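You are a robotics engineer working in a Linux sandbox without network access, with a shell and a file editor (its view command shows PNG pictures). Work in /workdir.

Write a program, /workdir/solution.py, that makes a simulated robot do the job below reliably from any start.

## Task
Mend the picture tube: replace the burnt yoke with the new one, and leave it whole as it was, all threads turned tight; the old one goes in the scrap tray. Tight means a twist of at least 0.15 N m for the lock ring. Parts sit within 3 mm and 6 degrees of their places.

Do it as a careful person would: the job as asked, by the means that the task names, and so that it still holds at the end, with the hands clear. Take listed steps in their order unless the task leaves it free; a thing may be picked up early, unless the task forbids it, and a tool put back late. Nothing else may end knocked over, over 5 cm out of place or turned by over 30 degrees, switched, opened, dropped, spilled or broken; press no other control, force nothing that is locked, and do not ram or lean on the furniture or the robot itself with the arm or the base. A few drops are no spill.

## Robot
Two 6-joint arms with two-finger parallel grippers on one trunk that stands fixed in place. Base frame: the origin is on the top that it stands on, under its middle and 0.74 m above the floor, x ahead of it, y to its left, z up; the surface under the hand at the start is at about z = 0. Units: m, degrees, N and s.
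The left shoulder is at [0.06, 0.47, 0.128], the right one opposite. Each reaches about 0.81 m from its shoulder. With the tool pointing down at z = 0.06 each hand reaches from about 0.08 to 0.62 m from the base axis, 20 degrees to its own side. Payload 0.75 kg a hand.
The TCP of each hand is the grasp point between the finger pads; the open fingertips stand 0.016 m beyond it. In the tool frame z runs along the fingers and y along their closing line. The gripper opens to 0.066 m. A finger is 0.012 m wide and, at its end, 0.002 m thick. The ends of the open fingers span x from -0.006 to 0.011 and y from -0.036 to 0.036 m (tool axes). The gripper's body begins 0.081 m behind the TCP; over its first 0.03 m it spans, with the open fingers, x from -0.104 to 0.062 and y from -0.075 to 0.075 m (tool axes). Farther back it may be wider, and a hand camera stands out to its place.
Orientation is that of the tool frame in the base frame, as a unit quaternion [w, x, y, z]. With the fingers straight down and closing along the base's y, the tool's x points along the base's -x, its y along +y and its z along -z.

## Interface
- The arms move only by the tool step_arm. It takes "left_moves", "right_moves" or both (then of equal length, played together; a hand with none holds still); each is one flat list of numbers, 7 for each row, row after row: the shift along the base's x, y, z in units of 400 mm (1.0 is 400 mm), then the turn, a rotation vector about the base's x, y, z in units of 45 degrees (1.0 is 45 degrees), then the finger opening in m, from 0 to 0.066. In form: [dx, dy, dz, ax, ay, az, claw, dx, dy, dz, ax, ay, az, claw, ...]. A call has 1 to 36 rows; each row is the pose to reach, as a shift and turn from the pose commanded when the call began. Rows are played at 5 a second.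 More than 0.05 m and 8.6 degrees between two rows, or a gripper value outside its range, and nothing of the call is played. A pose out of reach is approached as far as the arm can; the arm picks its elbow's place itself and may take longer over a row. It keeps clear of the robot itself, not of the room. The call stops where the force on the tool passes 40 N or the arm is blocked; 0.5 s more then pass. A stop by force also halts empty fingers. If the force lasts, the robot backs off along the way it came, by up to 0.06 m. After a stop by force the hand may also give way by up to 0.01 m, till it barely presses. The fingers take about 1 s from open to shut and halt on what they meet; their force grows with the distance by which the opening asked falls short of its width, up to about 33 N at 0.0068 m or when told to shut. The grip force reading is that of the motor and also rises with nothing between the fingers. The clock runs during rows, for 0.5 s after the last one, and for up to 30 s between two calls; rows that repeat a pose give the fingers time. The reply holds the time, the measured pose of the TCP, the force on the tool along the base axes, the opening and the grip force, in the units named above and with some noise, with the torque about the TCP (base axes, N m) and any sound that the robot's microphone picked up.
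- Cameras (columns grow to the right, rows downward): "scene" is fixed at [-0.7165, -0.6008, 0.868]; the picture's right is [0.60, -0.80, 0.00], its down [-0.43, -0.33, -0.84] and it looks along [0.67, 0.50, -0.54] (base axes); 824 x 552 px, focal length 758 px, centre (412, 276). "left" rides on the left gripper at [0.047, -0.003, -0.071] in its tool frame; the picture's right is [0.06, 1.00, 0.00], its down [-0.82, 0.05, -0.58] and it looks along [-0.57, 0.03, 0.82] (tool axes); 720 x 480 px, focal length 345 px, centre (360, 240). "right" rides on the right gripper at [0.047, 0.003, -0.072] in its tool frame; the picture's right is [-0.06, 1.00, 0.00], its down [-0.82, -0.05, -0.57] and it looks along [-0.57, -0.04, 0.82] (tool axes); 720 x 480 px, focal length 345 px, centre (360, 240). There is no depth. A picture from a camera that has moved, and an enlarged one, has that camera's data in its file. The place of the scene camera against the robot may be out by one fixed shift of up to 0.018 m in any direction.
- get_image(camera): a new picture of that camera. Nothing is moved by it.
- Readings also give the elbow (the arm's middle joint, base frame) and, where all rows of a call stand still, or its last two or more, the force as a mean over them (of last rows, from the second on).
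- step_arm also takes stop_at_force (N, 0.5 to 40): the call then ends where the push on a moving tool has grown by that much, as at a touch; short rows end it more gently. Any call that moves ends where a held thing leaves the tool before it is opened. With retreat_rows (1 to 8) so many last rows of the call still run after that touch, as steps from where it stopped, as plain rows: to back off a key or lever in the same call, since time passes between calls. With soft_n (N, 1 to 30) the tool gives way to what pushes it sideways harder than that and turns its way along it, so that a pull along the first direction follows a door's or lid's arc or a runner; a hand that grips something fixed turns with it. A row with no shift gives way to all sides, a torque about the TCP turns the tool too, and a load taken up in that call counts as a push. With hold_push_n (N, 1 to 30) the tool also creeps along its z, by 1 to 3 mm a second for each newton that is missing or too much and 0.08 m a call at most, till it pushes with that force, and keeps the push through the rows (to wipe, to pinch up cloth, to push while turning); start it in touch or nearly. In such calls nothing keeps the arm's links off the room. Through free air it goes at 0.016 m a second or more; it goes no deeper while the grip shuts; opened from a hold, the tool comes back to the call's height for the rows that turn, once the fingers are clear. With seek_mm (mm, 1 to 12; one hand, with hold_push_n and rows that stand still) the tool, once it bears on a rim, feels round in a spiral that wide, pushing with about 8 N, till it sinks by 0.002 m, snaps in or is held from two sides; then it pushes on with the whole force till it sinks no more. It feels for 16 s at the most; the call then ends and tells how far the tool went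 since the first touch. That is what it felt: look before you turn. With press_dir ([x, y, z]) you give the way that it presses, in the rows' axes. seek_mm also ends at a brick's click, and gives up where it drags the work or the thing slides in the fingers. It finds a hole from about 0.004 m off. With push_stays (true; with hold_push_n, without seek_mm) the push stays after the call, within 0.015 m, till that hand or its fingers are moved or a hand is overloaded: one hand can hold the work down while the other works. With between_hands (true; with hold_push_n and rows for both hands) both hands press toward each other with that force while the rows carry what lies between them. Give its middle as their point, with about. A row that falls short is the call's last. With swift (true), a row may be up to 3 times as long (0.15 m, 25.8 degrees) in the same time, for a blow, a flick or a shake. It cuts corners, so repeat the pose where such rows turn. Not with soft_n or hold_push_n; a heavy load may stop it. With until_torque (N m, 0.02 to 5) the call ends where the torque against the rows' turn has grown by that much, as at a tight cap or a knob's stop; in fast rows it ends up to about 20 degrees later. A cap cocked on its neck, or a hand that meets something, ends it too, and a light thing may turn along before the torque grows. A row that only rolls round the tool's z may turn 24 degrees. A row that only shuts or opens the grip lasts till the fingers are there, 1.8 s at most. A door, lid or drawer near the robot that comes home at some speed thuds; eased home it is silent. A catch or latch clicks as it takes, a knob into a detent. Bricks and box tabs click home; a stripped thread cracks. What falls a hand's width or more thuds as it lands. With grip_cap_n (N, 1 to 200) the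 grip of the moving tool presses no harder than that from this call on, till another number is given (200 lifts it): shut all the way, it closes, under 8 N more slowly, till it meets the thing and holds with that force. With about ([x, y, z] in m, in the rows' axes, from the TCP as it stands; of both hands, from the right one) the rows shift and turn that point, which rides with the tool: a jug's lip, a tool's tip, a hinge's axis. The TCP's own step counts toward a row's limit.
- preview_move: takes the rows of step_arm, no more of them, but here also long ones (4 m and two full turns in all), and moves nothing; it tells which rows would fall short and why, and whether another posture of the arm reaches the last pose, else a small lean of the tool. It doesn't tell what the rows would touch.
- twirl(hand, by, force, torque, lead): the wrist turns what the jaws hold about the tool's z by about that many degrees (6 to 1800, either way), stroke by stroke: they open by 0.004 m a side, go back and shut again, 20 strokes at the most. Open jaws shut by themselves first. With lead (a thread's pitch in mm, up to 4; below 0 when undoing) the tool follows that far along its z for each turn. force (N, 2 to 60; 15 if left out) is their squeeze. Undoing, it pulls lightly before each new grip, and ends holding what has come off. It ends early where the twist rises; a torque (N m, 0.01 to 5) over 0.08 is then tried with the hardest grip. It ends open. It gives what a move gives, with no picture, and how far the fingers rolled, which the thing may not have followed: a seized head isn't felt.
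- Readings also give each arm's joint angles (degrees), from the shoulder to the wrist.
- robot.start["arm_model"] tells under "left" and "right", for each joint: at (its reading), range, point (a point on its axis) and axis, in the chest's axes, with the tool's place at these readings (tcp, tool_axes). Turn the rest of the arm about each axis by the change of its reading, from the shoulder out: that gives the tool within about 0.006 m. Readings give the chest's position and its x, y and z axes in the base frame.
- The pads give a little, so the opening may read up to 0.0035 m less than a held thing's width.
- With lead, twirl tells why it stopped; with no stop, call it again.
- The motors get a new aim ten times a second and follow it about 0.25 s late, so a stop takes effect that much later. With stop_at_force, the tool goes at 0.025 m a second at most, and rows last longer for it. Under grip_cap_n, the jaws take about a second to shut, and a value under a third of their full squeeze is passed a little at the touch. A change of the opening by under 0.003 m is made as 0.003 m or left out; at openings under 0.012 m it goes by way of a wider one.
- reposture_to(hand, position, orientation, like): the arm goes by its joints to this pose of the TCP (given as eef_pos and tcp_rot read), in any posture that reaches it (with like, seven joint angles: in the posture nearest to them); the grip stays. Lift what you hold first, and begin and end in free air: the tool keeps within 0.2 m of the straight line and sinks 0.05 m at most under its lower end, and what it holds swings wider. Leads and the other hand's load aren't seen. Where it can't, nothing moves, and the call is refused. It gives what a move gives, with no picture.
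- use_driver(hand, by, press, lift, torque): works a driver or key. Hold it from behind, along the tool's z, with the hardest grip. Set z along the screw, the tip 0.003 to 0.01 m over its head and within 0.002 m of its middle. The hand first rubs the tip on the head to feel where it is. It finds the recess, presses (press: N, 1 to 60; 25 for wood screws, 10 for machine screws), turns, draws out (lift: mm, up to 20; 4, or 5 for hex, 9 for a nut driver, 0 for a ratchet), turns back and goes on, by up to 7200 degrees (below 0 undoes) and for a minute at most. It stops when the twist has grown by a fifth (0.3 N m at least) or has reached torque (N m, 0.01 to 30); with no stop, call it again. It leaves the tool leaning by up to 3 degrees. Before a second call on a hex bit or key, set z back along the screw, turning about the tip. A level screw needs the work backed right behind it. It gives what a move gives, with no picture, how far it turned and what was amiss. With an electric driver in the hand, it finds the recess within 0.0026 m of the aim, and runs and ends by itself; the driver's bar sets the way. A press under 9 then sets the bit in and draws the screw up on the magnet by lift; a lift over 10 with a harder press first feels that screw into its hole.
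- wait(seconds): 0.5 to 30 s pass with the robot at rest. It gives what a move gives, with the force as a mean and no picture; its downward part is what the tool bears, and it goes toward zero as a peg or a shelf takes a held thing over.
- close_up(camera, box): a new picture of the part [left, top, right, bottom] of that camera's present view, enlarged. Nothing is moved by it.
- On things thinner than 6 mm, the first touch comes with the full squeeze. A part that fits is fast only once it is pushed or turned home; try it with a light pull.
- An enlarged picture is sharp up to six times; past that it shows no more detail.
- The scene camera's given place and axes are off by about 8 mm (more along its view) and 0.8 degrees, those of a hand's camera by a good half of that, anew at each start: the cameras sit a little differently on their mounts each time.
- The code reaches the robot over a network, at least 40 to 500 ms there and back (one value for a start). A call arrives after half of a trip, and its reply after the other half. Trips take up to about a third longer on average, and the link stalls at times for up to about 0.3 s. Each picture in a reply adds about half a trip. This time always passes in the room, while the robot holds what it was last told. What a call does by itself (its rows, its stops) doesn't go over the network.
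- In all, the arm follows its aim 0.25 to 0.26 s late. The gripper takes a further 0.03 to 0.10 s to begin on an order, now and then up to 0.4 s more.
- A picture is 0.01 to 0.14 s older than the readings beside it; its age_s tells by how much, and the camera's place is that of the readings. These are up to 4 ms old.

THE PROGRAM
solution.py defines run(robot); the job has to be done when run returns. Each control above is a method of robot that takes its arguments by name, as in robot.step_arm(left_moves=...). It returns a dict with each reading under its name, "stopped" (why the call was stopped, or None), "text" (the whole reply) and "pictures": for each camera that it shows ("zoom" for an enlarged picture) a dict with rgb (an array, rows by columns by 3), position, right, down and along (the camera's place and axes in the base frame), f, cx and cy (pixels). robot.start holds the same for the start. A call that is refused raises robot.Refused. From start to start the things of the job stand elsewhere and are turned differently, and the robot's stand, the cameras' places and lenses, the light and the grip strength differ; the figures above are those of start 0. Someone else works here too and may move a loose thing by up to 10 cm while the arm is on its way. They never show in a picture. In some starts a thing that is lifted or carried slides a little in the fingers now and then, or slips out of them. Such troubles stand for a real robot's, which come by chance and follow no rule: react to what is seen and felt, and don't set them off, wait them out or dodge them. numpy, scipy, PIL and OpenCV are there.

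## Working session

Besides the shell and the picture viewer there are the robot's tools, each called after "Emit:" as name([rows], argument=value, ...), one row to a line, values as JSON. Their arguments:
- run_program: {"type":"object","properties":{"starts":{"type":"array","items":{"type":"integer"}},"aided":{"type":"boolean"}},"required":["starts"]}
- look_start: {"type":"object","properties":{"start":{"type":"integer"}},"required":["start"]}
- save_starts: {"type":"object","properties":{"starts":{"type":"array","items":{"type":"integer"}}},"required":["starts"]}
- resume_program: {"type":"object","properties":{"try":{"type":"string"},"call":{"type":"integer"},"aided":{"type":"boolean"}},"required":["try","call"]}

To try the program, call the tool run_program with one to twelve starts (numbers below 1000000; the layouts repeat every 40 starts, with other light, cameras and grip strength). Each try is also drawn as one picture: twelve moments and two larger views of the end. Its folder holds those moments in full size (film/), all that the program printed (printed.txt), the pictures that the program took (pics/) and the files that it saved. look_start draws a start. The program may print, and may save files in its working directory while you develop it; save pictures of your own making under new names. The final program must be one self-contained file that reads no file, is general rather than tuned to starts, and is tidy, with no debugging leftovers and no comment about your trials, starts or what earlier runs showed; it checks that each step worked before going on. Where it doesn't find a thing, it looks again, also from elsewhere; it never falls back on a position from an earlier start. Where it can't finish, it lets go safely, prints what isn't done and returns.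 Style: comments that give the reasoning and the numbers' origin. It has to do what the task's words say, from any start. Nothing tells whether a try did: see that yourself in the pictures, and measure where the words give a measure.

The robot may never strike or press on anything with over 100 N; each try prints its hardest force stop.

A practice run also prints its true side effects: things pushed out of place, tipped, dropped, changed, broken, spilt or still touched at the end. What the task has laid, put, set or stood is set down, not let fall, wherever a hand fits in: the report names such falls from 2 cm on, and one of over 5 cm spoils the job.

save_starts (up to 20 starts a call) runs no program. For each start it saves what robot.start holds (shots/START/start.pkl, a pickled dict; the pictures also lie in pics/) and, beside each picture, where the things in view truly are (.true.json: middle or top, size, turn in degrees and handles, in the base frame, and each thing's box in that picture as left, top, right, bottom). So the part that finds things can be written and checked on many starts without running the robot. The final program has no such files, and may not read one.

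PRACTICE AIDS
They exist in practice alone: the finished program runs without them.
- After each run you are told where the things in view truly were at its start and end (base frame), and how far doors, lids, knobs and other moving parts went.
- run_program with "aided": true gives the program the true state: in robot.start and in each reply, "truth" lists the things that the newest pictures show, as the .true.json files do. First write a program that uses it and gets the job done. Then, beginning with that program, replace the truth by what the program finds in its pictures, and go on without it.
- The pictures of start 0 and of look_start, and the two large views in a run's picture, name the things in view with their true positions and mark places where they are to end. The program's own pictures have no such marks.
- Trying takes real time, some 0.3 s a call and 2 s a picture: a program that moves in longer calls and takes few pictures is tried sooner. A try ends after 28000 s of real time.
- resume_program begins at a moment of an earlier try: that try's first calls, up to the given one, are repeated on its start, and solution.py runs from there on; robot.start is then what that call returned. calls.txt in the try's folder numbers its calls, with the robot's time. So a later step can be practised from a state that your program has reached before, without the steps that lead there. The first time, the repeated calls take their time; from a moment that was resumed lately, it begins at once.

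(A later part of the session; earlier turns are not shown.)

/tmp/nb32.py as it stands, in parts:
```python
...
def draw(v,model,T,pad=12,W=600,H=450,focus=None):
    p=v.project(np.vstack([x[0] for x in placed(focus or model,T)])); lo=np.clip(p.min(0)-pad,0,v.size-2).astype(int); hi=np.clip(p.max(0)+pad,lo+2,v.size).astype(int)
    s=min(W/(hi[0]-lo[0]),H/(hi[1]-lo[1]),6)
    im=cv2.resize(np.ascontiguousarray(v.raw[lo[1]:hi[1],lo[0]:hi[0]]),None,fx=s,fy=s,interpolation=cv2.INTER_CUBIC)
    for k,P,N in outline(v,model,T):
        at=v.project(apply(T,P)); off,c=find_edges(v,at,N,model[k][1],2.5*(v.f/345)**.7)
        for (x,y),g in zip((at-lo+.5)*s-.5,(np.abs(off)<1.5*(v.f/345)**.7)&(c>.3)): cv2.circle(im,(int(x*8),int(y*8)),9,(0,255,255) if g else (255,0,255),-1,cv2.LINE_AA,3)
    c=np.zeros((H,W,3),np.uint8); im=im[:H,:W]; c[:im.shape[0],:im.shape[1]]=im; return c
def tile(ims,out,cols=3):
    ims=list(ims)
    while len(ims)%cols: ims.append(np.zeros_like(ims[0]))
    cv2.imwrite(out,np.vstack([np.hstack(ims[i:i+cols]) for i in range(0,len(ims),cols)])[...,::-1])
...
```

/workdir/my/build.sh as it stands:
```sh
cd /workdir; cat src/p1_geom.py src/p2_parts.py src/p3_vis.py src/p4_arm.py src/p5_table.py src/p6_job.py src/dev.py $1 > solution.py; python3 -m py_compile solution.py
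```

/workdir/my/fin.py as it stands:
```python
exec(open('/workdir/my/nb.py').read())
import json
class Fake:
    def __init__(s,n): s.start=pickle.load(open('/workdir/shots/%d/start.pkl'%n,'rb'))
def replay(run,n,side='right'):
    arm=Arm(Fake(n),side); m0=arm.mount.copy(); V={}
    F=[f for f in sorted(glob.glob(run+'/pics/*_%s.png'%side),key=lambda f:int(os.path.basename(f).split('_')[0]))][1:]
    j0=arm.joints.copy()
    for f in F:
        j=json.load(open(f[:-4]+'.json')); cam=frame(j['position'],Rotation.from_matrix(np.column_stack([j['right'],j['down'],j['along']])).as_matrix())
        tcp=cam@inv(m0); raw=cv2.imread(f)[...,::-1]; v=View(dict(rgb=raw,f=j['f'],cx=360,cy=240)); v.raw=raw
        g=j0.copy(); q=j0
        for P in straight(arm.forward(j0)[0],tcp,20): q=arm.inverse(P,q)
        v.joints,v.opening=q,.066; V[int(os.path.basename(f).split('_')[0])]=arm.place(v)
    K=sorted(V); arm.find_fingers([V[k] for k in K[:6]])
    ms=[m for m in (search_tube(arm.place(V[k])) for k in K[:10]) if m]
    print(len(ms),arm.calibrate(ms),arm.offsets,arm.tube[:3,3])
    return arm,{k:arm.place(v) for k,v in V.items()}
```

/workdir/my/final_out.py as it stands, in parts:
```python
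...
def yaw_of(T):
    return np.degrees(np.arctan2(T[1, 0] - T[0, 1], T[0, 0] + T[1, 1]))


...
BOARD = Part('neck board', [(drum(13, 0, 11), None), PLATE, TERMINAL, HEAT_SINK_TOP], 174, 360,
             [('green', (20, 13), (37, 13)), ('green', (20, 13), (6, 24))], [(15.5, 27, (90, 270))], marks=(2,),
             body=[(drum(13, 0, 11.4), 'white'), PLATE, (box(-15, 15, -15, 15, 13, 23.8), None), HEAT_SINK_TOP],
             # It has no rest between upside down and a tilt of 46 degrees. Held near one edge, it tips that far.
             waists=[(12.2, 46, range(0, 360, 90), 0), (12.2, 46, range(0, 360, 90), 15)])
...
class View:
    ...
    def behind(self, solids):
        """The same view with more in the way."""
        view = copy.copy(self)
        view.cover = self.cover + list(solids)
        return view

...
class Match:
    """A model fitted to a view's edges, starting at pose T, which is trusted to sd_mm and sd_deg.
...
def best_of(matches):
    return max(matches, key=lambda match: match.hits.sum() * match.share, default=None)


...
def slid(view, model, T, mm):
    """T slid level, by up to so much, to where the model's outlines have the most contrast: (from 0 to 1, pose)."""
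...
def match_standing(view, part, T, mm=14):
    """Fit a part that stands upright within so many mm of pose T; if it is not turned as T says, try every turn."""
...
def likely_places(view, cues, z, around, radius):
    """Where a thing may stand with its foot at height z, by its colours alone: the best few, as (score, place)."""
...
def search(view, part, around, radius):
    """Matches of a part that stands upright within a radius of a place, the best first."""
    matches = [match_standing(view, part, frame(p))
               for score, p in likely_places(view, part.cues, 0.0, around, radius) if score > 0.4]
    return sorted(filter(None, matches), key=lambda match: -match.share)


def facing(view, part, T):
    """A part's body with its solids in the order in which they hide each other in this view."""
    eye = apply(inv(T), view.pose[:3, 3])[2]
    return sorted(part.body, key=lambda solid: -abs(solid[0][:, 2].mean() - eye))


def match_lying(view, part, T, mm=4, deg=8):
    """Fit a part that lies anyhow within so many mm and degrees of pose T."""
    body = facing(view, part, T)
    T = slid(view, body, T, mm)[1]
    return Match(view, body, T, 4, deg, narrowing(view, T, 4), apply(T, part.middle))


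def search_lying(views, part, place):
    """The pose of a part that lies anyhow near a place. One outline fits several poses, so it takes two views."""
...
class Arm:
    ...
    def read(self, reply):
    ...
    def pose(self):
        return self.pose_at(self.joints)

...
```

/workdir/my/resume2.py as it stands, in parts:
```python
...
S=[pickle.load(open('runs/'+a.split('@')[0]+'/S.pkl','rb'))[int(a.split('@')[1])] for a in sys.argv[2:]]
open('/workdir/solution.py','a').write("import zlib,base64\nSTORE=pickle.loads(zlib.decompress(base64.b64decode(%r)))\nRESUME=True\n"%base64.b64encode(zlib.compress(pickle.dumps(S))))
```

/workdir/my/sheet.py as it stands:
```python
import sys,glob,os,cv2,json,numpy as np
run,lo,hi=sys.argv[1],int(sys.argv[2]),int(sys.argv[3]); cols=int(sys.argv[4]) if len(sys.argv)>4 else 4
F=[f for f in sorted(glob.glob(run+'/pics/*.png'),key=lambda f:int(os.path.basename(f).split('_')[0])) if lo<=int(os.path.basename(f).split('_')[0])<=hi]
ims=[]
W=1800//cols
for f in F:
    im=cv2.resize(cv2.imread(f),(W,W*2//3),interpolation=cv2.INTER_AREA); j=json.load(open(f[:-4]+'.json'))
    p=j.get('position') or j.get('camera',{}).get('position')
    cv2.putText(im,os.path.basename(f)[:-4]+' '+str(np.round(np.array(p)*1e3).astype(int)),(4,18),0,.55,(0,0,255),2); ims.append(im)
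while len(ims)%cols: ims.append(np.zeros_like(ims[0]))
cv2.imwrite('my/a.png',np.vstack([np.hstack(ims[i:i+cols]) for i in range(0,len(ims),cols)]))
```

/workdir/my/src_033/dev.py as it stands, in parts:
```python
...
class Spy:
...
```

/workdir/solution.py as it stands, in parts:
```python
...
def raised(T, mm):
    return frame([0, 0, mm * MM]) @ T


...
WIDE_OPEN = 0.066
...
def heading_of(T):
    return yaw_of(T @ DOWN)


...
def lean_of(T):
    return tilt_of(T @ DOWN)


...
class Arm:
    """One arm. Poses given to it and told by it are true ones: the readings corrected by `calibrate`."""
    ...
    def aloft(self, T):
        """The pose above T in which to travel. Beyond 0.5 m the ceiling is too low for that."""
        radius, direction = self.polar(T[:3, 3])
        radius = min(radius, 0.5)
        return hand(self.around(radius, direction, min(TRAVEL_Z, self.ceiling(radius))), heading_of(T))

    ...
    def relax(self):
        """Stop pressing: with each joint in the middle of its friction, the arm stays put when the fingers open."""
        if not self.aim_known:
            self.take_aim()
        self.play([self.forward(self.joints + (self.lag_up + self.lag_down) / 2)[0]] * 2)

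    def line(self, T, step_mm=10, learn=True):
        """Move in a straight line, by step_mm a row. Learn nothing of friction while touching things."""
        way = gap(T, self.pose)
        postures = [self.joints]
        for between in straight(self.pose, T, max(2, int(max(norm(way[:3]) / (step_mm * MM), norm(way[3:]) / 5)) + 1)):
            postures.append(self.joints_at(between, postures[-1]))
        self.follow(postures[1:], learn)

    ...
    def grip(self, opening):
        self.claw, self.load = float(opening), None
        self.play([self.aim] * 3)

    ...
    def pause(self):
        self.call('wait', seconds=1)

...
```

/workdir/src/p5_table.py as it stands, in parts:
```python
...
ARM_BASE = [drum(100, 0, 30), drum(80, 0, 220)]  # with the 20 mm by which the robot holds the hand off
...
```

```bash
cd /workdir; cat > my/t1.py <<'E'
exec(open('/workdir/my/fin.py').read())
arm,V=replay('runs/034_start97',97)
def log(*a): print(*a)
place=np.array([.135,-.337,0])
for k in (587,593,601,605,612,615,619,623,626,631,640,652):
    m=best_of(search(V[k],BOARD,place,.1)); print(k,likely_places(V[k],BOARD.cues,0.,place,.1)[:2],m and (m.share,m.hits,m.tried,m.pose[:3,3]*1e3,yaw_of(m.pose)))
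    if k==612: P=m.pose
ims=[]
for a,b in ((615,619),(626,631)):
    for k in (a,b):
        m=match_standing(V[k],BOARD,P) or Match(V[k],BOARD.model,slid(V[k],BOARD.model,P,14)[1],(4,4,2),(.7,.7,10)); print(m.share,m.hits,m.tried)
        ims.append(draw(V[k],BOARD.model,m.pose,30,450,400))
        m=match_lying(V[k],BOARD,m.pose,0); print(' ly',m.share,m.hits,m.tried)
        ims.append(draw(V[k],facing(V[k],BOARD,P),m.pose,30,450,400))
    print(search_lying([V[a],V[b]],BOARD,P[:3,3]*[1,1,0]))
    base=[p+arm.shoulder*[1,1,0] for p in ARM_BASE]
    print(search_lying([V[a].behind(base),V[b].behind(base)],BOARD,P[:3,3]*[1,1,0]))
tile(ims,'my/a.png',4)
E
python3 my/t1.py
```

```text
5 0.40095164381383885 [ 0.01  0.29 -0.52 -2.11  1.18 -2.88] [ 0.17 -0.1   0.  ]
587 [(np.float64(0.6858464578157127), array([ 0.19, -0.27,  0.  ])), (np.float64(0.2626112564779369), array([ 0.23, -0.26,  0.  ]))] (np.float64(0.824), array([ 0, 52, 11, 40]), array([ 0, 54, 11, 60]), array([ 192.75, -269.92,    0.11]), np.float64(14.875692824690887))
593 [(np.float64(0.2498158040814756), array([ 0.14, -0.33,  0.  ]))] None
601 [(np.float64(0.37788374256200946), array([ 0.13, -0.34,  0.  ])), (np.float64(0.20592658030514296), array([ 0.12, -0.3 ,  0.  ]))] None
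605 [(np.float64(0.669342423907722), array([ 0.13, -0.34,  0.  ])), (np.float64(0.2430520308710488), array([ 0.17, -0.33,  0.  ]))] (np.float64(0.7699115044247787), array([ 0, 47,  7, 33]), array([ 0, 53,  7, 53]), array([ 133.22, -336.36,    0.21]), np.float64(14.611439176190856))
612 [(np.float64(0.632570516666171), array([ 0.13, -0.34,  0.  ])), (np.float64(0.23640784287887612), array([ 0.17, -0.33,  0.  ]))] (np.float64(0.8857142857142857), array([ 0, 41,  8, 44]), array([ 0, 53,  8, 44]), array([ 133.76, -337.09,    0.16]), np.float64(11.28775928627125))
615 [(np.float64(0.6790880197751735), array([ 0.13, -0.34,  0.  ])), (np.float64(0.2513666637307791), array([ 0.1 , -0.34,  0.  ]))] None
619 [(np.float64(0.5466972886774123), array([ 0.13, -0.34,  0.  ])), (np.float64(0.2291835229649243), array([ 0.17, -0.33,  0.  ]))] (np.float64(0.8444444444444444), array([ 0, 35, 21, 58]), array([ 0, 55, 21, 59]), array([ 133.54, -336.77,    0.54]), np.float64(12.456530911789951))
623 [(np.float64(0.6583303961961124), array([ 0.13, -0.34,  0.  ])), (np.float64(0.29173550512648716), array([ 0.12, -0.3 ,  0.  ]))] (np.float64(0.8699186991869918), array([ 0, 44, 11, 52]), array([ 0, 54, 11, 58]), array([ 134.24, -337.25,    0.21]), np.float64(12.035322333141242))
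626 [(np.float64(0.6796110927537914), array([ 0.13, -0.34,  0.  ])), (np.float64(0.2532031706890515), array([ 0.1 , -0.34,  0.  ]))] None
631 [(np.float64(0.5361280137581357), array([ 0.13, -0.34,  0.  ])), (np.float64(0.23001972139788848), array([ 0.17, -0.33,  0.  ]))] (np.float64(0.8582089552238806), array([ 0, 36, 21, 58]), array([ 0, 54, 21, 59]), array([ 133.66, -336.9 ,    0.49]), np.float64(12.421235246813945))
640 [(np.float64(0.6468440604671447), array([ 0.13, -0.34,  0.  ])), (np.float64(0.28883375432937924), array([ 0.17, -0.33,  0.  ]))] (np.float64(0.9), array([ 0, 42, 19, 56]), array([ 0, 55, 19, 56]), array([ 133.87, -336.28,    0.45]), np.float64(12.344596934396675))
652 [(np.float64(0.6160077396411174), array([ 0.13, -0.34,  0.  ])), (np.float64(0.24580980865180674), array([ 0.17, -0.33,  0.  ]))] (np.float64(0.9065420560747663), array([ 0, 44,  9, 44]), array([ 0, 54,  9, 44]), array([ 133.73, -336.47,    0.17]), np.float64(11.718201526416674))
0.5370370370370371 [ 0 28  0 30] [ 0 48  0 60]
 ly 0.5225225225225225 [ 0 26  0 32] [ 5 46  0 60]
0.8582089552238806 [ 0 36 21 58] [ 0 54 21 59]
 ly 0.7964601769911505 [ 0 30  0 60] [ 0 53  0 60]
    lying neck board 0.57 0.78 [ 0 30  0 30] [ 0 27  0 59] tilt 1 [ 134. -337.   14.]
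None
    lying neck board 0.57 0.78 [ 0 30  0 30] [ 0 27  0 59] tilt 1 [ 134. -337.   14.]
None
0.5370370370370371 [ 0 26  0 32] [ 0 48  0 60]
 ly 0.5688073394495413 [ 0 28  0 34] [ 3 46  0 60]
0.8507462686567164 [ 0 36 21 57] [ 0 54 21 59]
 ly 0.7894736842105263 [ 0 31  0 59] [ 0 54  0 60]
    lying neck board 0.57 0.79 [ 0 27  0 34] [ 0 27  0 59] tilt 3 [ 134. -336.   13.]
None
    lying neck board 0.57 0.79 [ 0 27  0 34] [ 0 27  0 59] tilt 3 [ 134. -336.   13.]
None
```

View /workdir/my/a.png

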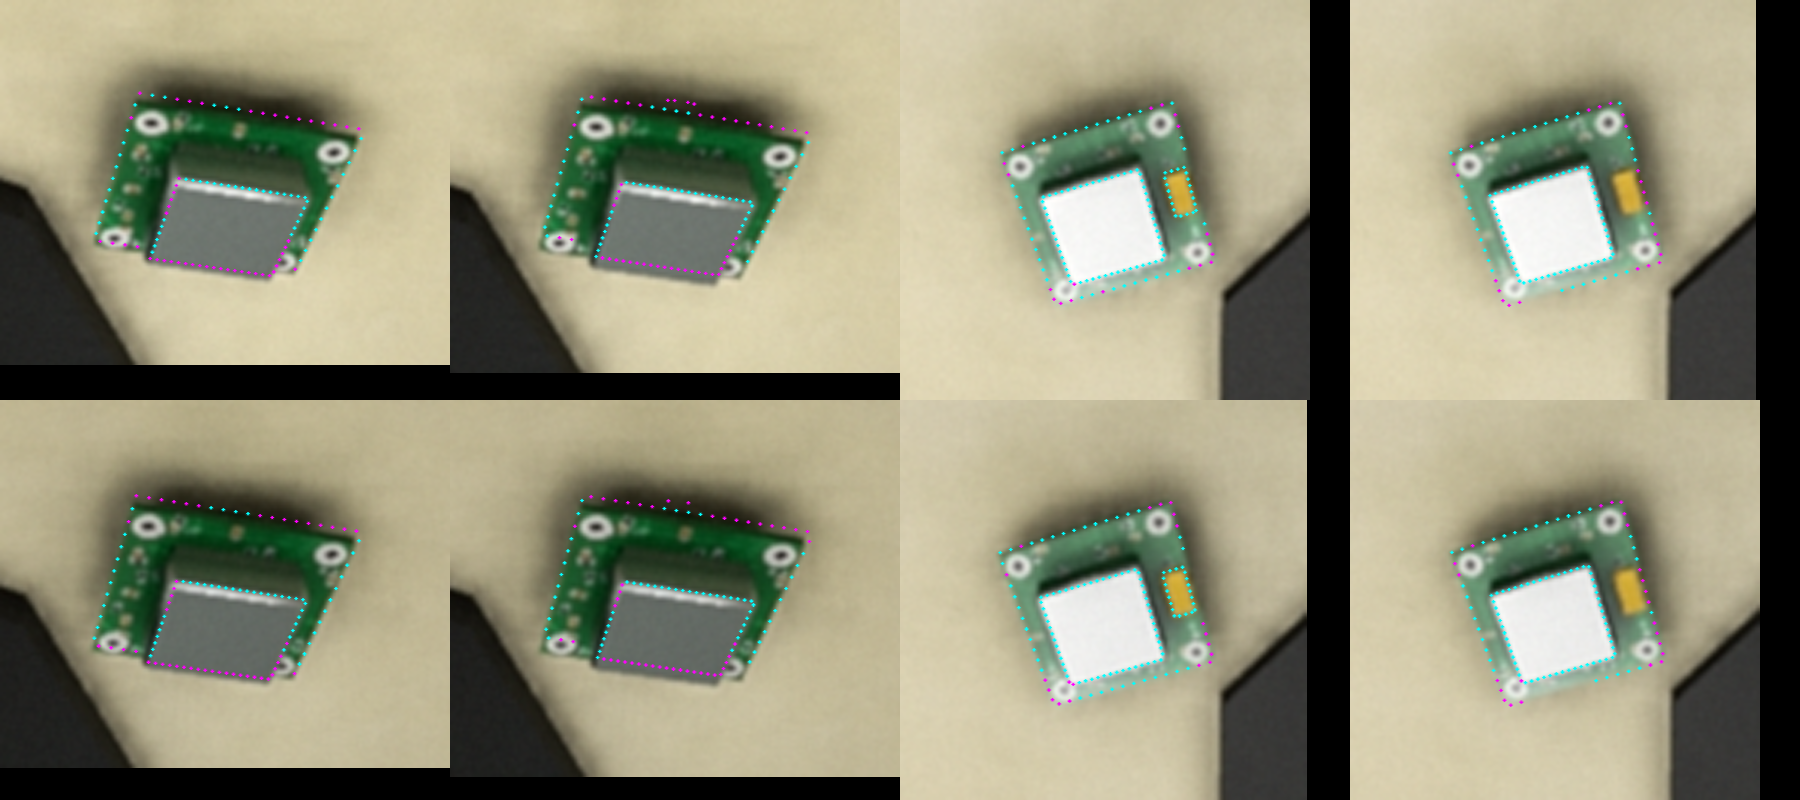

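```bash
cd /workdir; cat runs/034_start116/printed.txt; cat runs/034_start108/printed.txt; wc -l runs/034_start116/calls.txt; ls runs/034_start116/pics | grep png | tr '\n' ' '; ls runs/034_start116/film
```

```text
Trying again: the new yoke slipped out of the fingers.
Trying again: the left arm did not get through.
Trying again: the left arm did not get through.
Trying again: the left arm did not get through.
Trying again: the left arm did not get through.
Trying again: the left arm did not get through.
Trying again: the left arm did not get through.
Trying again: the left arm did not get through.
Trying again: the left arm did not get through.
Trying again: the left arm did not get through.
Trying again: the left arm did not get through.
Trying again: the red ring is not where it was.
Trying again: the red ring slipped out of the fingers.
The picture tube is mended.
Trying again: the right arm did not get through.
The picture tube is mended.
735 runs/034_start116/calls.txt
000_left.png 000_right.png 000_scene.png 010_right.png 014_right.png 017_right.png 021_right.png 025_right.png 028_right.png 034_right.png 039_right.png 043_right.png 047_right.png 057_left.png 061_left.png 064_left.png 068_left.png 072_left.png 075_left.png 079_left.png 083_left.png 087_left.png 090_left.png 097_left.png 111_left.png 124_left.png 128_left.png 183_left.png 197_left.png 200_left.png 215_left.png 229_left.png 233_left.png 248_left.png 262_left.png 266_left.png 281_left.png 294_left.png 300_right.png 324_right.png 338_right.png 343_left.png 346_left.png 350_left.png 413_left.png 416_left.png 421_left.png 425_left.png 428_left.png 431_left.png 434_left.png 438_left.png 441_left.png 445_left.png 449_left.png 453_left.png 455_left.png 458_left.png 461_left.png 488_left.png 492_left.png 502_left.png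 506_left.png 509_left.png 512_left.png 515_left.png 518_left.png 522_left.png 525_left.png 529_left.png 532_left.png 536_left.png 549_left.png 553_left.png 556_left.png 558_left.png 561_left.png 564_left.png 587_left.png 590_left.png 594_left.png 597_left.png 600_left.png 604_left.png 624_left.png 627_left.png 630_left.png 636_left.png 639_left.png 661_left.png 664_left.png 667_left.png 670_left.png 673_left.png 692_left.png 745_left.png 746_left.png 749_left.png 752_left.png 755_left.png 763_left.png 768_left.png 789_left.png 00_0s.png
01_48s.png
02_88s.png
03_137s.png
04_213s.png
05_298s.png
06_467s.png
07_642s.png
08_840s.png
09_988s.png
10_1156s.png
11_1334s.png
```

View /workdir/runs/034_start116/film.png

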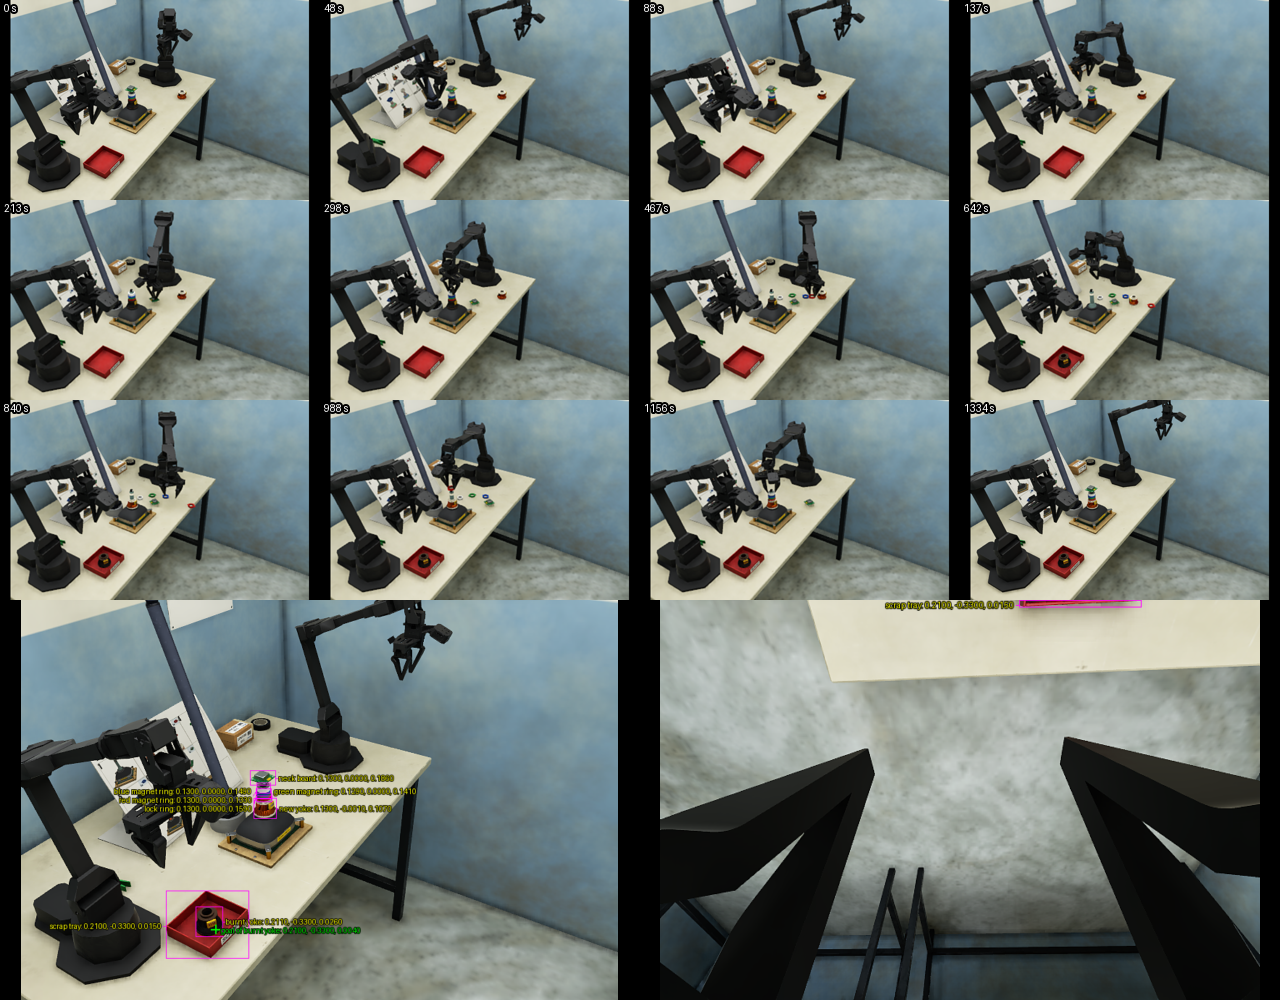

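```bash
cd /workdir; python3 my/sheet.py runs/034_start116 343 461 5; sed -n 325,395p runs/034_start116/calls.txt | awk '{printf "%s %s %s | ",$1,$2,$4}'
```

```text
325 607.4 step_arm | 326 609.0 wait | 327 609.9 reposture_to | 328 610.9 step_arm | 329 612.1 step_arm | 330 613.1 step_arm | 331 614.7 wait | 332 615.6 reposture_to | 333 616.6 step_arm | 334 617.8 step_arm | 335 618.8 step_arm | 336 620.4 wait | 337 621.3 reposture_to | 338 622.3 step_arm | 339 623.5 step_arm | 340 624.5 step_arm | 341 626.1 wait | 342 627.0 reposture_to | 343 628.0 step_arm | 344 629.2 step_arm | 345 630.7 step_arm | 346 632.3 wait | 347 633.1 reposture_to | 348 634.1 step_arm | 349 635.4 step_arm | 350 636.4 step_arm | 351 638.0 wait | 352 638.8 reposture_to | 353 639.8 step_arm | 354 641.0 step_arm | 355 642.1 step_arm | 356 643.7 wait | 357 644.5 reposture_to | 358 645.7 step_arm | 359 647.0 step_arm | 360 648.0 step_arm | 361 649.6 wait | 362 650.4 reposture_to | 363 651.4 step_arm | 364 652.7 step_arm | 365 653.7 step_arm | 366 655.5 step_arm | 367 656.5 reposture_to | 368 660.3 step_arm | 369 660.4 get_image | 370 661.6 reposture_to | 371 665.7 step_arm | 372 665.9 get_image | 373 667.2 reposture_to | 374 675.2 step_arm | 375 677.2 step_arm | 376 677.4 get_image | 377 678.4 reposture_to | 378 686.4 step_arm | 379 687.6 step_arm | 380 687.8 get_image | 381 693.9 reposture_to | 382 697.1 step_arm | 383 697.2 get_image | 384 699.0 reposture_to | 385 705.6 step_arm | 386 705.8 get_image | 387 707.5 reposture_to | 388 711.1 step_arm | 389 711.2 get_image | 390 713.0 reposture_to | 391 716.4 step_arm | 392 716.7 get_image | 393 718.5 reposture_to | 394 721.9 step_arm | 395 722.0 get_image | 
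```

View /workdir/my/a.png

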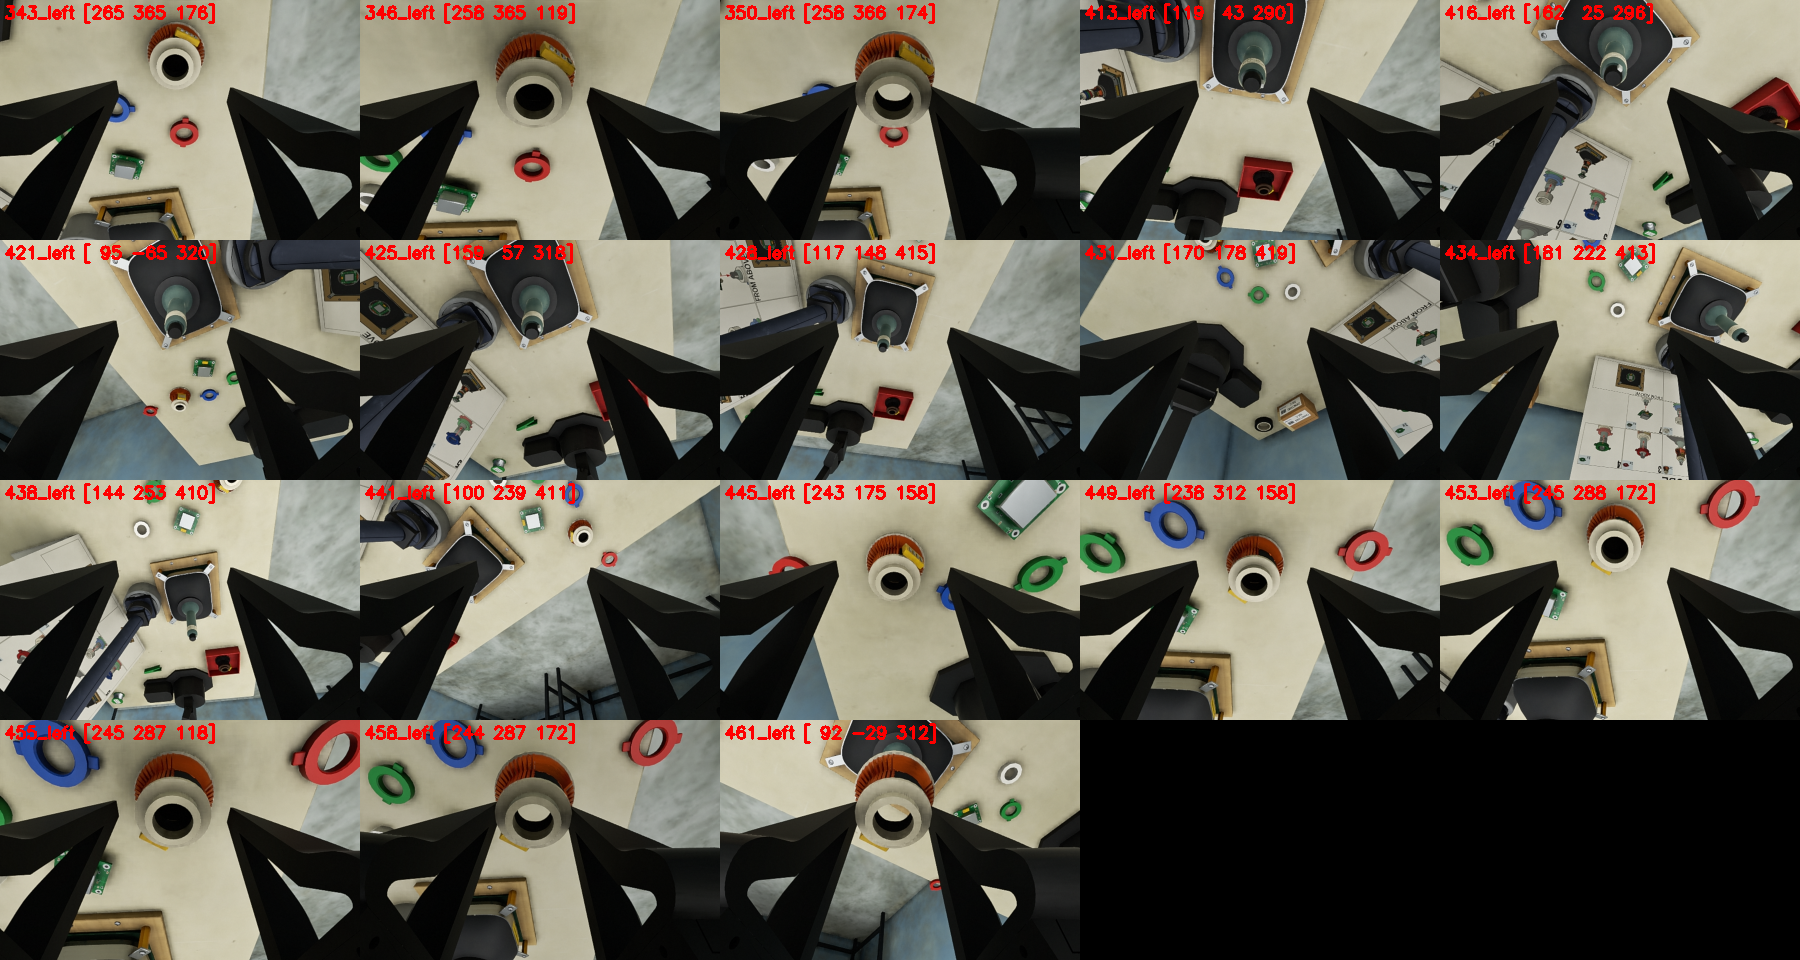

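```bash
cd /workdir; sed -n 300,328p runs/034_start116/calls.txt | awk '{printf "%s %s %s | ",$1,$2,$4}'; for k in 346 350 413 416; do cat runs/034_start116/pics/${k}_left.json; echo; done
```

```text
300 565.4 reposture_to | 301 572.8 step_arm | 302 572.9 get_image | 303 574.2 step_arm | 304 576.3 step_arm | 305 576.4 get_image | 306 578.5 step_arm | 307 580.6 step_arm | 308 580.7 get_image | 309 581.7 reposture_to | 310 587.9 step_arm | 311 589.5 wait | 312 590.3 reposture_to | 313 591.3 step_arm | 314 594.2 step_arm | 315 595.6 step_arm | 316 597.2 wait | 317 598.1 reposture_to | 318 599.1 step_arm | 319 600.3 step_arm | 320 601.7 step_arm | 321 603.3 wait | 322 604.2 reposture_to | 323 605.2 step_arm | 324 606.4 step_arm | 325 607.4 step_arm | 326 609.0 wait | 327 609.9 reposture_to | 328 610.9 step_arm | {"position": [0.2577, 0.3654, 0.1186], "right": [0.9962, -0.0813, 0.0324], "down": [-0.0851, -0.8122, 0.5771], "along": [-0.0205, -0.5777, -0.816], "f": 345.2, "cx": 360.0, "cy": 240.0, "age_s": 0.017}
{"position": [0.2585, 0.3663, 0.1737], "right": [0.9962, -0.082, 0.0296], "down": [-0.084, -0.8113, 0.5785], "along": [-0.0234, -0.5787, -0.8152], "f": 345.2, "cx": 360.0, "cy": 240.0, "age_s": 0.021}
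{"position": [0.1194, 0.0431, 0.2903], "right": [0.985, 0.1716, 0.0186], "down": [0.1284, -0.7999, 0.5864], "along": [0.1156, -0.5752, -0.8098], "f": 345.2, "cx": 360.0, "cy": 240.0, "age_s": 0.031}
{"position": [0.1615, 0.0254, 0.2963], "right": [0.6459, -0.7626, 0.034], "down": [-0.6357, -0.5127, 0.5772], "along": [-0.4227, -0.3944, -0.8159], "f": 345.2, "cx": 360.0, "cy": 240.0, "age_s": 0.02}
```

View /workdir/runs/034_start116/film/07_642s.png

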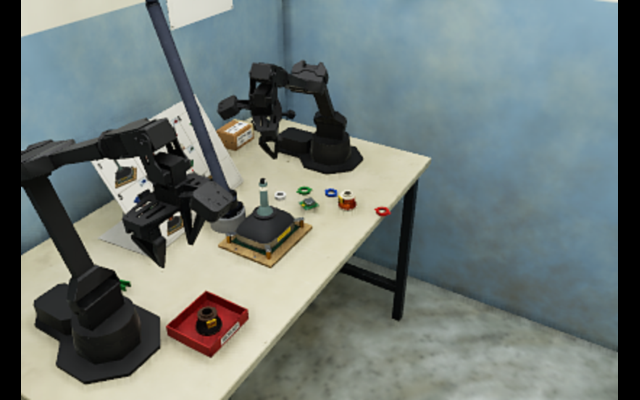

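```bash
cd /workdir; grep -l "did not get through" runs/03*/log.txt runs/02[5-9]*/log.txt 2>/dev/null | while read f; do echo $f $(grep -c '!!! .*did not get through' $f); done; cat src/x8.py; cat src/x7.py
```

```text
runs/030_start68/log.txt 1
runs/025_start22/log.txt 2
runs/025_start3/log.txt 2
runs/026_start0/log.txt 3
runs/026_start1/log.txt 3
runs/026_start15/log.txt 3
runs/026_start22/log.txt 4

# ---- how the thread takes
import os
MAX_CALLS=640; MOST_STEPS=100; V=[os.urandom(1)[0]%4]; FIRST=[False]
def true_yaw(arm):
    arm.look(); return next((t['yaw'] for t in SPY[0].truth or [] if t['name']=='lock ring' and 'centre' in t),None)
_spin=Arm.spin
def spin(self,deg,row_deg=20,**o):
    if deg==-STROKE and FIRST[0]:
        FIRST[0]=False; v=V[0]%4
        if v==1: _spin(self,-30,2); deg+=30
        if v==2: self.pause(); self.pause()
        if v==3: _spin(self,-16,1); deg+=16
        if v==0: _spin(self,-36,4); deg+=36
    return _spin(self,deg,row_deg,**o)
Arm.spin=spin
_tighten=Job.tighten
def tighten(self,arm,pose):
    V[0]+=1; FIRST[0]=True; a=true_yaw(arm); _tighten(self,arm,pose); b=true_yaw(arm)
    log('RESULT',V[0]%4,a,b,None if a is None or b is None else wrap(b-a)); print('RESULT',V[0]%4,a,b)
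Job.tighten=tighten
_step=Job.step
def step(self):
    if self.lost is not None or self.arm.load or self.stack[-1] is BOARD: return _step(self)
    self.part=LOCK_RING; arm=self.use(self.worker)
    if self.stack[-1] is LOCK_RING: self.take_from_tube(arm,LOCK_RING)
    else: self.take_from_table(arm,LOCK_RING)
    self.fit(arm)
Job.step=step
Job.undone=lambda self:['x']

# ---- stand a tumbled part up again
_restore=restore
def restore(job):
    global RESUME,MAX_CALLS
    RESUME=R=min(STORE,key=lambda S:sum(norm(a['tcp'][:3,3]-SPY[0].start[a['side']+'_eef_pos']) for a in S['arms']))
    if not isinstance(R['lost'],np.ndarray): R['lost']=R['poses'][R['part']] if R['lost'] else None
    _restore(job); MAX_CALLS=R['call']+170
    if job.lost is None: job.get_clear()
    return True
_step=Job.step
def step(self):
    if self.lost is not None or self.arm.load: return _step(self)
    part=self.part
    if is_upright(self.poses[part]): log('!!! UPRIGHT'); raise Halt()
    arm=min(self.arms,key=lambda arm:(self.overreach(arm,self.poses[part][:3,3]),arm is not self.worker))
    log('=== on',part.name,arm.side)
    self.take_from_table(self.use(arm),part); self.put_away(arm)
Job.step=step
```

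```bash
cd /workdir; cat > src/x9.py <<'E'

# ---- why the lift fails
def run(robot):
    robot=Spy(robot); arm=Arm.__new__(Arm); arm.__dict__.update(ARM); arm.robot=robot; arm.load=None
    log(robot.start['text']); arm.read(robot.start); arm.aim_known=False; arm.claw=0.
    _call=Arm.call
    def call(s,c,**k):
        _call(s,c,**k); log('   ',c,'joints',s.joints.round(1),'pos',(s.pose[:3,3]*1e3).round(),'head %.0f lean %.0f'%(heading_of(s.pose),lean_of(s.pose)),'F',s.force,'w',s.opening)
    Arm.call=call
    for _ in range(4):
        try:
            arm.pause(); arm.relax(); arm.grip(WIDE_OPEN); arm.line(raised(arm.pose,20)); arm.line(arm.aloft(arm.pose)); break
        except Mishap as m: log('!!!',m)
E
cat > my/t2.py <<'E'
exec(open('/workdir/my/fin.py').read())
import zlib,base64
arm,V=replay('runs/034_start116',116,'left')
d={k:v for k,v in arm.__dict__.items() if k not in('robot','load')}
os.system('bash my/build.sh src/x9.py')
open('/workdir/solution.py','a').write("import zlib,base64\nARM=pickle.loads(zlib.decompress(base64.b64decode(%r)))\n"%base64.b64encode(zlib.compress(pickle.dumps(d))))
print(yaw_of(arm.tube))
E
python3 my/t2.py
```

```text
6 0.2476803735728601 [-0.06  0.21  0.03  0.89  1.09  0.61] [ 0.12 -0.    0.  ]
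89.56420527709302
```

Emit:
resume_program(try="034_start116", call=310)

```text
start 116: the program ran to its end; ended at 612 s after 20 calls; force stops 0; side effects: none; picture: runs/036_start116/film.png
truly, at the start (base frame, m): new yoke middle [0.257, 0.324, 0.022], turned 144.0 degrees; red magnet ring middle [0.13, 0.0, 0.133], turned 90.0 degrees; green magnet ring middle [0.13, 0.0, 0.141], turned 90.0 degrees; blue magnet ring middle [0.13, 0.0, 0.149], turned 90.0 degrees; lock ring middle [0.13, 0.0, 0.159], turned 90.0 degrees; neck board middle [0.13, 0.0, 0.186], turned 90.0 degrees; burnt yoke middle [0.13, 0.0, 0.107], turned 90.0 degrees; scrap top [0.21, -0.33, 0.004], turned 90.0 degrees; scrap tray middle [0.21, -0.33, 0.015], turned 90.0 degrees
truly, at the end (base frame, m): new yoke middle [0.243, 0.247, 0.022], turned -37.0 degrees; red magnet ring middle [0.346, 0.267, 0.004], turned 4.0 degrees; green magnet ring middle [0.096, 0.247, 0.004], turned 46.0 degrees; blue magnet ring middle [0.172, 0.278, 0.004], turned 165.0 degrees; lock ring middle [0.051, 0.182, 0.006], turned 89.0 degrees; neck board middle [0.152, 0.182, 0.012], turned -29.0 degrees; burnt yoke middle [0.211, -0.33, 0.026], turned 62.0 degrees; scrap top [0.21, -0.33, 0.004], turned 90.0 degrees; scrap tray middle [0.21, -0.33, 0.015], turned 90.0 degrees; leaflet middle [-0.175, -0.018, 0.133], turned 95.0 degrees
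```

```bash
cd /workdir; cut -c1-260 runs/036_start116/log.txt; cp my/final_034.py solution.py
```

```text
[0] t: 587.9
left_eef_pos: [0.1391, 0.0165, 0.3114]
left_tcp_rot: [0.011, 0.961, 0.276, 0.006]
left_force: [-0.1, -2.3, 1.5]
left_torque: [-0.08, -0.08, 0.01]
left_gripper_width: 0.0
left_grip_force: 26.4
left_joint angles: [80.5, 28.3, 0.0, 32.3, -0.9, 118.2, -68.1]
left_elbow: [0.0918, 0.2779, 0.3639]
right_eef_pos: [0.302, -0.4586, 0.3454]
right_tcp_rot: [0.016, 0.008, 0.999, 0.03]
right_force: [-0.6, 0.6, -1.3]
right_torque: [0.0, -0.1, -0.03]
right_gripper_width: 0.066
right_grip_force: 0.0
right_joint angles: [-0.1, -19.1, 0.0, 86.8, 3.6, 110.4, 2.0]
right_elbow: [0.018, -0.47, 0.431]
left joints allow a turn about the tool's z of: [100.0, -240.0]
chest position: [-0.0003, 0.0002, 0.128]
chest axes: [[1.0, 0.0, 0.0], [0.0, 1.0, 0.0], [0.0, 0.0, 1.0]]
heard: thud
stopped in row 24 (left hand): the held thing left the tool; the commanded pose is now the measured one
[1]     wait joints [ 80.4  28.5  32.1  -1.  118.3 -68. ] pos [137.  19. 311.] head -148 lean 0 F [-1.  -3.1  1. ] w 0.0
[2]     reposture_to joints [ 80.4  28.8  32.4  -0.9 118.4 -68. ] pos [137.  19. 306.] head -148 lean 1 F [-1.3 10.7 -7.6] w 0.0
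[3]     step_arm joints [ 80.4  28.8  32.1  -0.9 118.7 -68. ] pos [137.  20. 308.] head -148 lean 1 F [-1.8  8.9 -6.2] w 0.0
[4]     step_arm joints [ 80.4  28.9  31.6  -0.9 119.  -68. ] pos [136.  20. 309.] head -148 lean 1 F [-0.4  0.9  0. ] w 0.066
[5]     step_arm joints [ 80.4  33.4  19.7  -0.8 126.5 -68.1] pos [136.  24. 326.] head -148 lean 1 F [-2.1  8.4 -6.3] w 0.066
[5]       follow 3 [ 0  1 -1  0  1  0] miss [ 0.03  4.11 -8.37 -0.08  4.16  0.07] lag [-0.05 -0.1  -0.8   0.12  0.45 -0.03] F [-2.1  8.4 -6.3]
[5] !!! the left arm did not get through
[6]     wait joints [ 80.4  33.2  20.1  -0.8 126.2 -68.1] pos [136.  24. 326.] head -148 lean 1 F [-1.7  7.2 -4.2] w 0.066
[7]     reposture_to joints [ 80.3  33.6  20.3  -0.7 126.3 -68.2] pos [136.  23. 322.] head -148 lean 2 F [-0.1  7.9 -5.9] w 0.066
[8]     step_arm joints [ 80.4  33.5  20.1  -0.8 126.5 -68.2] pos [136.  23. 323.] head -148 lean 1 F [-1.3  6.5 -5.6] w 0.066
[9]     step_arm joints [ 80.4  33.7  19.7  -0.8 126.7 -68.2] pos [136.  23. 323.] head -148 lean 1 F [-0.8  6.2 -4. ] w 0.066
[10]     step_arm joints [ 80.4  31.8  23.4  -0.8 126.2 -68.1] pos [134.  29. 322.] head -148 lean 3 F [-1.2  2.8 -4.8] w 0.066
[10]       follow 3 [ 0  1 -1  0  1  0] miss [ -0.06   5.7  -14.28   0.09   7.19  -0.12] lag [-0.07 -0.1  -0.8   0.12  0.45 -0.05] F [-1.2  2.8 -4.8]
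[10] !!! the left arm did not get through
[11]     wait joints [ 80.4  31.7  23.5  -0.7 126.1 -68. ] pos [134.  29. 323.] head -148 lean 3 F [-0.4  3.7 -3.5] w 0.066
[12]     reposture_to joints [ 80.4  32.   23.1  -0.7 126.3 -68. ] pos [135.  29. 322.] head -148 lean 3 F [-0.3  1.3  1.4] w 0.066
[13]     step_arm joints [ 80.3  31.8  23.8  -0.7 126.1 -68.1] pos [135.  29. 321.] head -148 lean 3 F [-1.4  6.6 -5.8] w 0.066
[14]     step_arm joints [ 80.3  31.9  23.5  -0.7 126.3 -68.1] pos [135.  29. 321.] head -148 lean 3 F [-0.9  5.6 -5.3] w 0.066
[15]     step_arm joints [ 80.4  31.4  25.3  -0.7 125.8 -68.1] pos [134.  30. 318.] head -148 lean 4 F [ 1.9 -7.   3. ] w 0.066
[15]       follow 3 [ 0 -1 -1  0  1  0] miss [ -0.04   5.21 -14.19   0.05   8.17   0.11] lag [-0.   -1.8  -0.8   0.07  0.45 -0.02] F [ 1.9 -7.   3. ]
[15] !!! the left arm did not get through
[16]     wait joints [ 80.4  31.2  25.5  -0.7 125.7 -68.1] pos [134.  30. 318.] head -148 lean 4 F [-0.1 -4.6  0.3] w 0.066
[17]     reposture_to joints [ 80.4  32.   25.   -0.6 126.1 -68.1] pos [134.  29. 315.] head -148 lean 4 F [-1.6  9.6 -6.4] w 0.066
[18]     step_arm joints [ 80.3  32.1  24.6  -0.6 126.5 -68.1] pos [134.  30. 316.] head -148 lean 5 F [-1.4  8.7 -5.7] w 0.066
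[19]     step_arm joints [ 80.3  31.9  24.8  -0.6 126.3 -68.1] pos [135.  30. 316.] head -148 lean 4 F [-1.8  6.7 -5.6] w 0.066
[20]     step_arm joints [ 80.3  31.7  25.2  -0.5 126.  -68.1] pos [135.  30. 316.] head -148 lean 4 F [-1.4  6.6 -3.7] w 0.066
[20]       follow 3 [ 0 -1 -1  0  1  0] miss [  0.06   5.58 -14.1   -0.09   8.64   0.04] lag [-0.01 -1.8  -0.8   0.1   0.45 -0.  ] F [-1.4  6.6 -3.7]
[20] !!! the left arm did not get through
```

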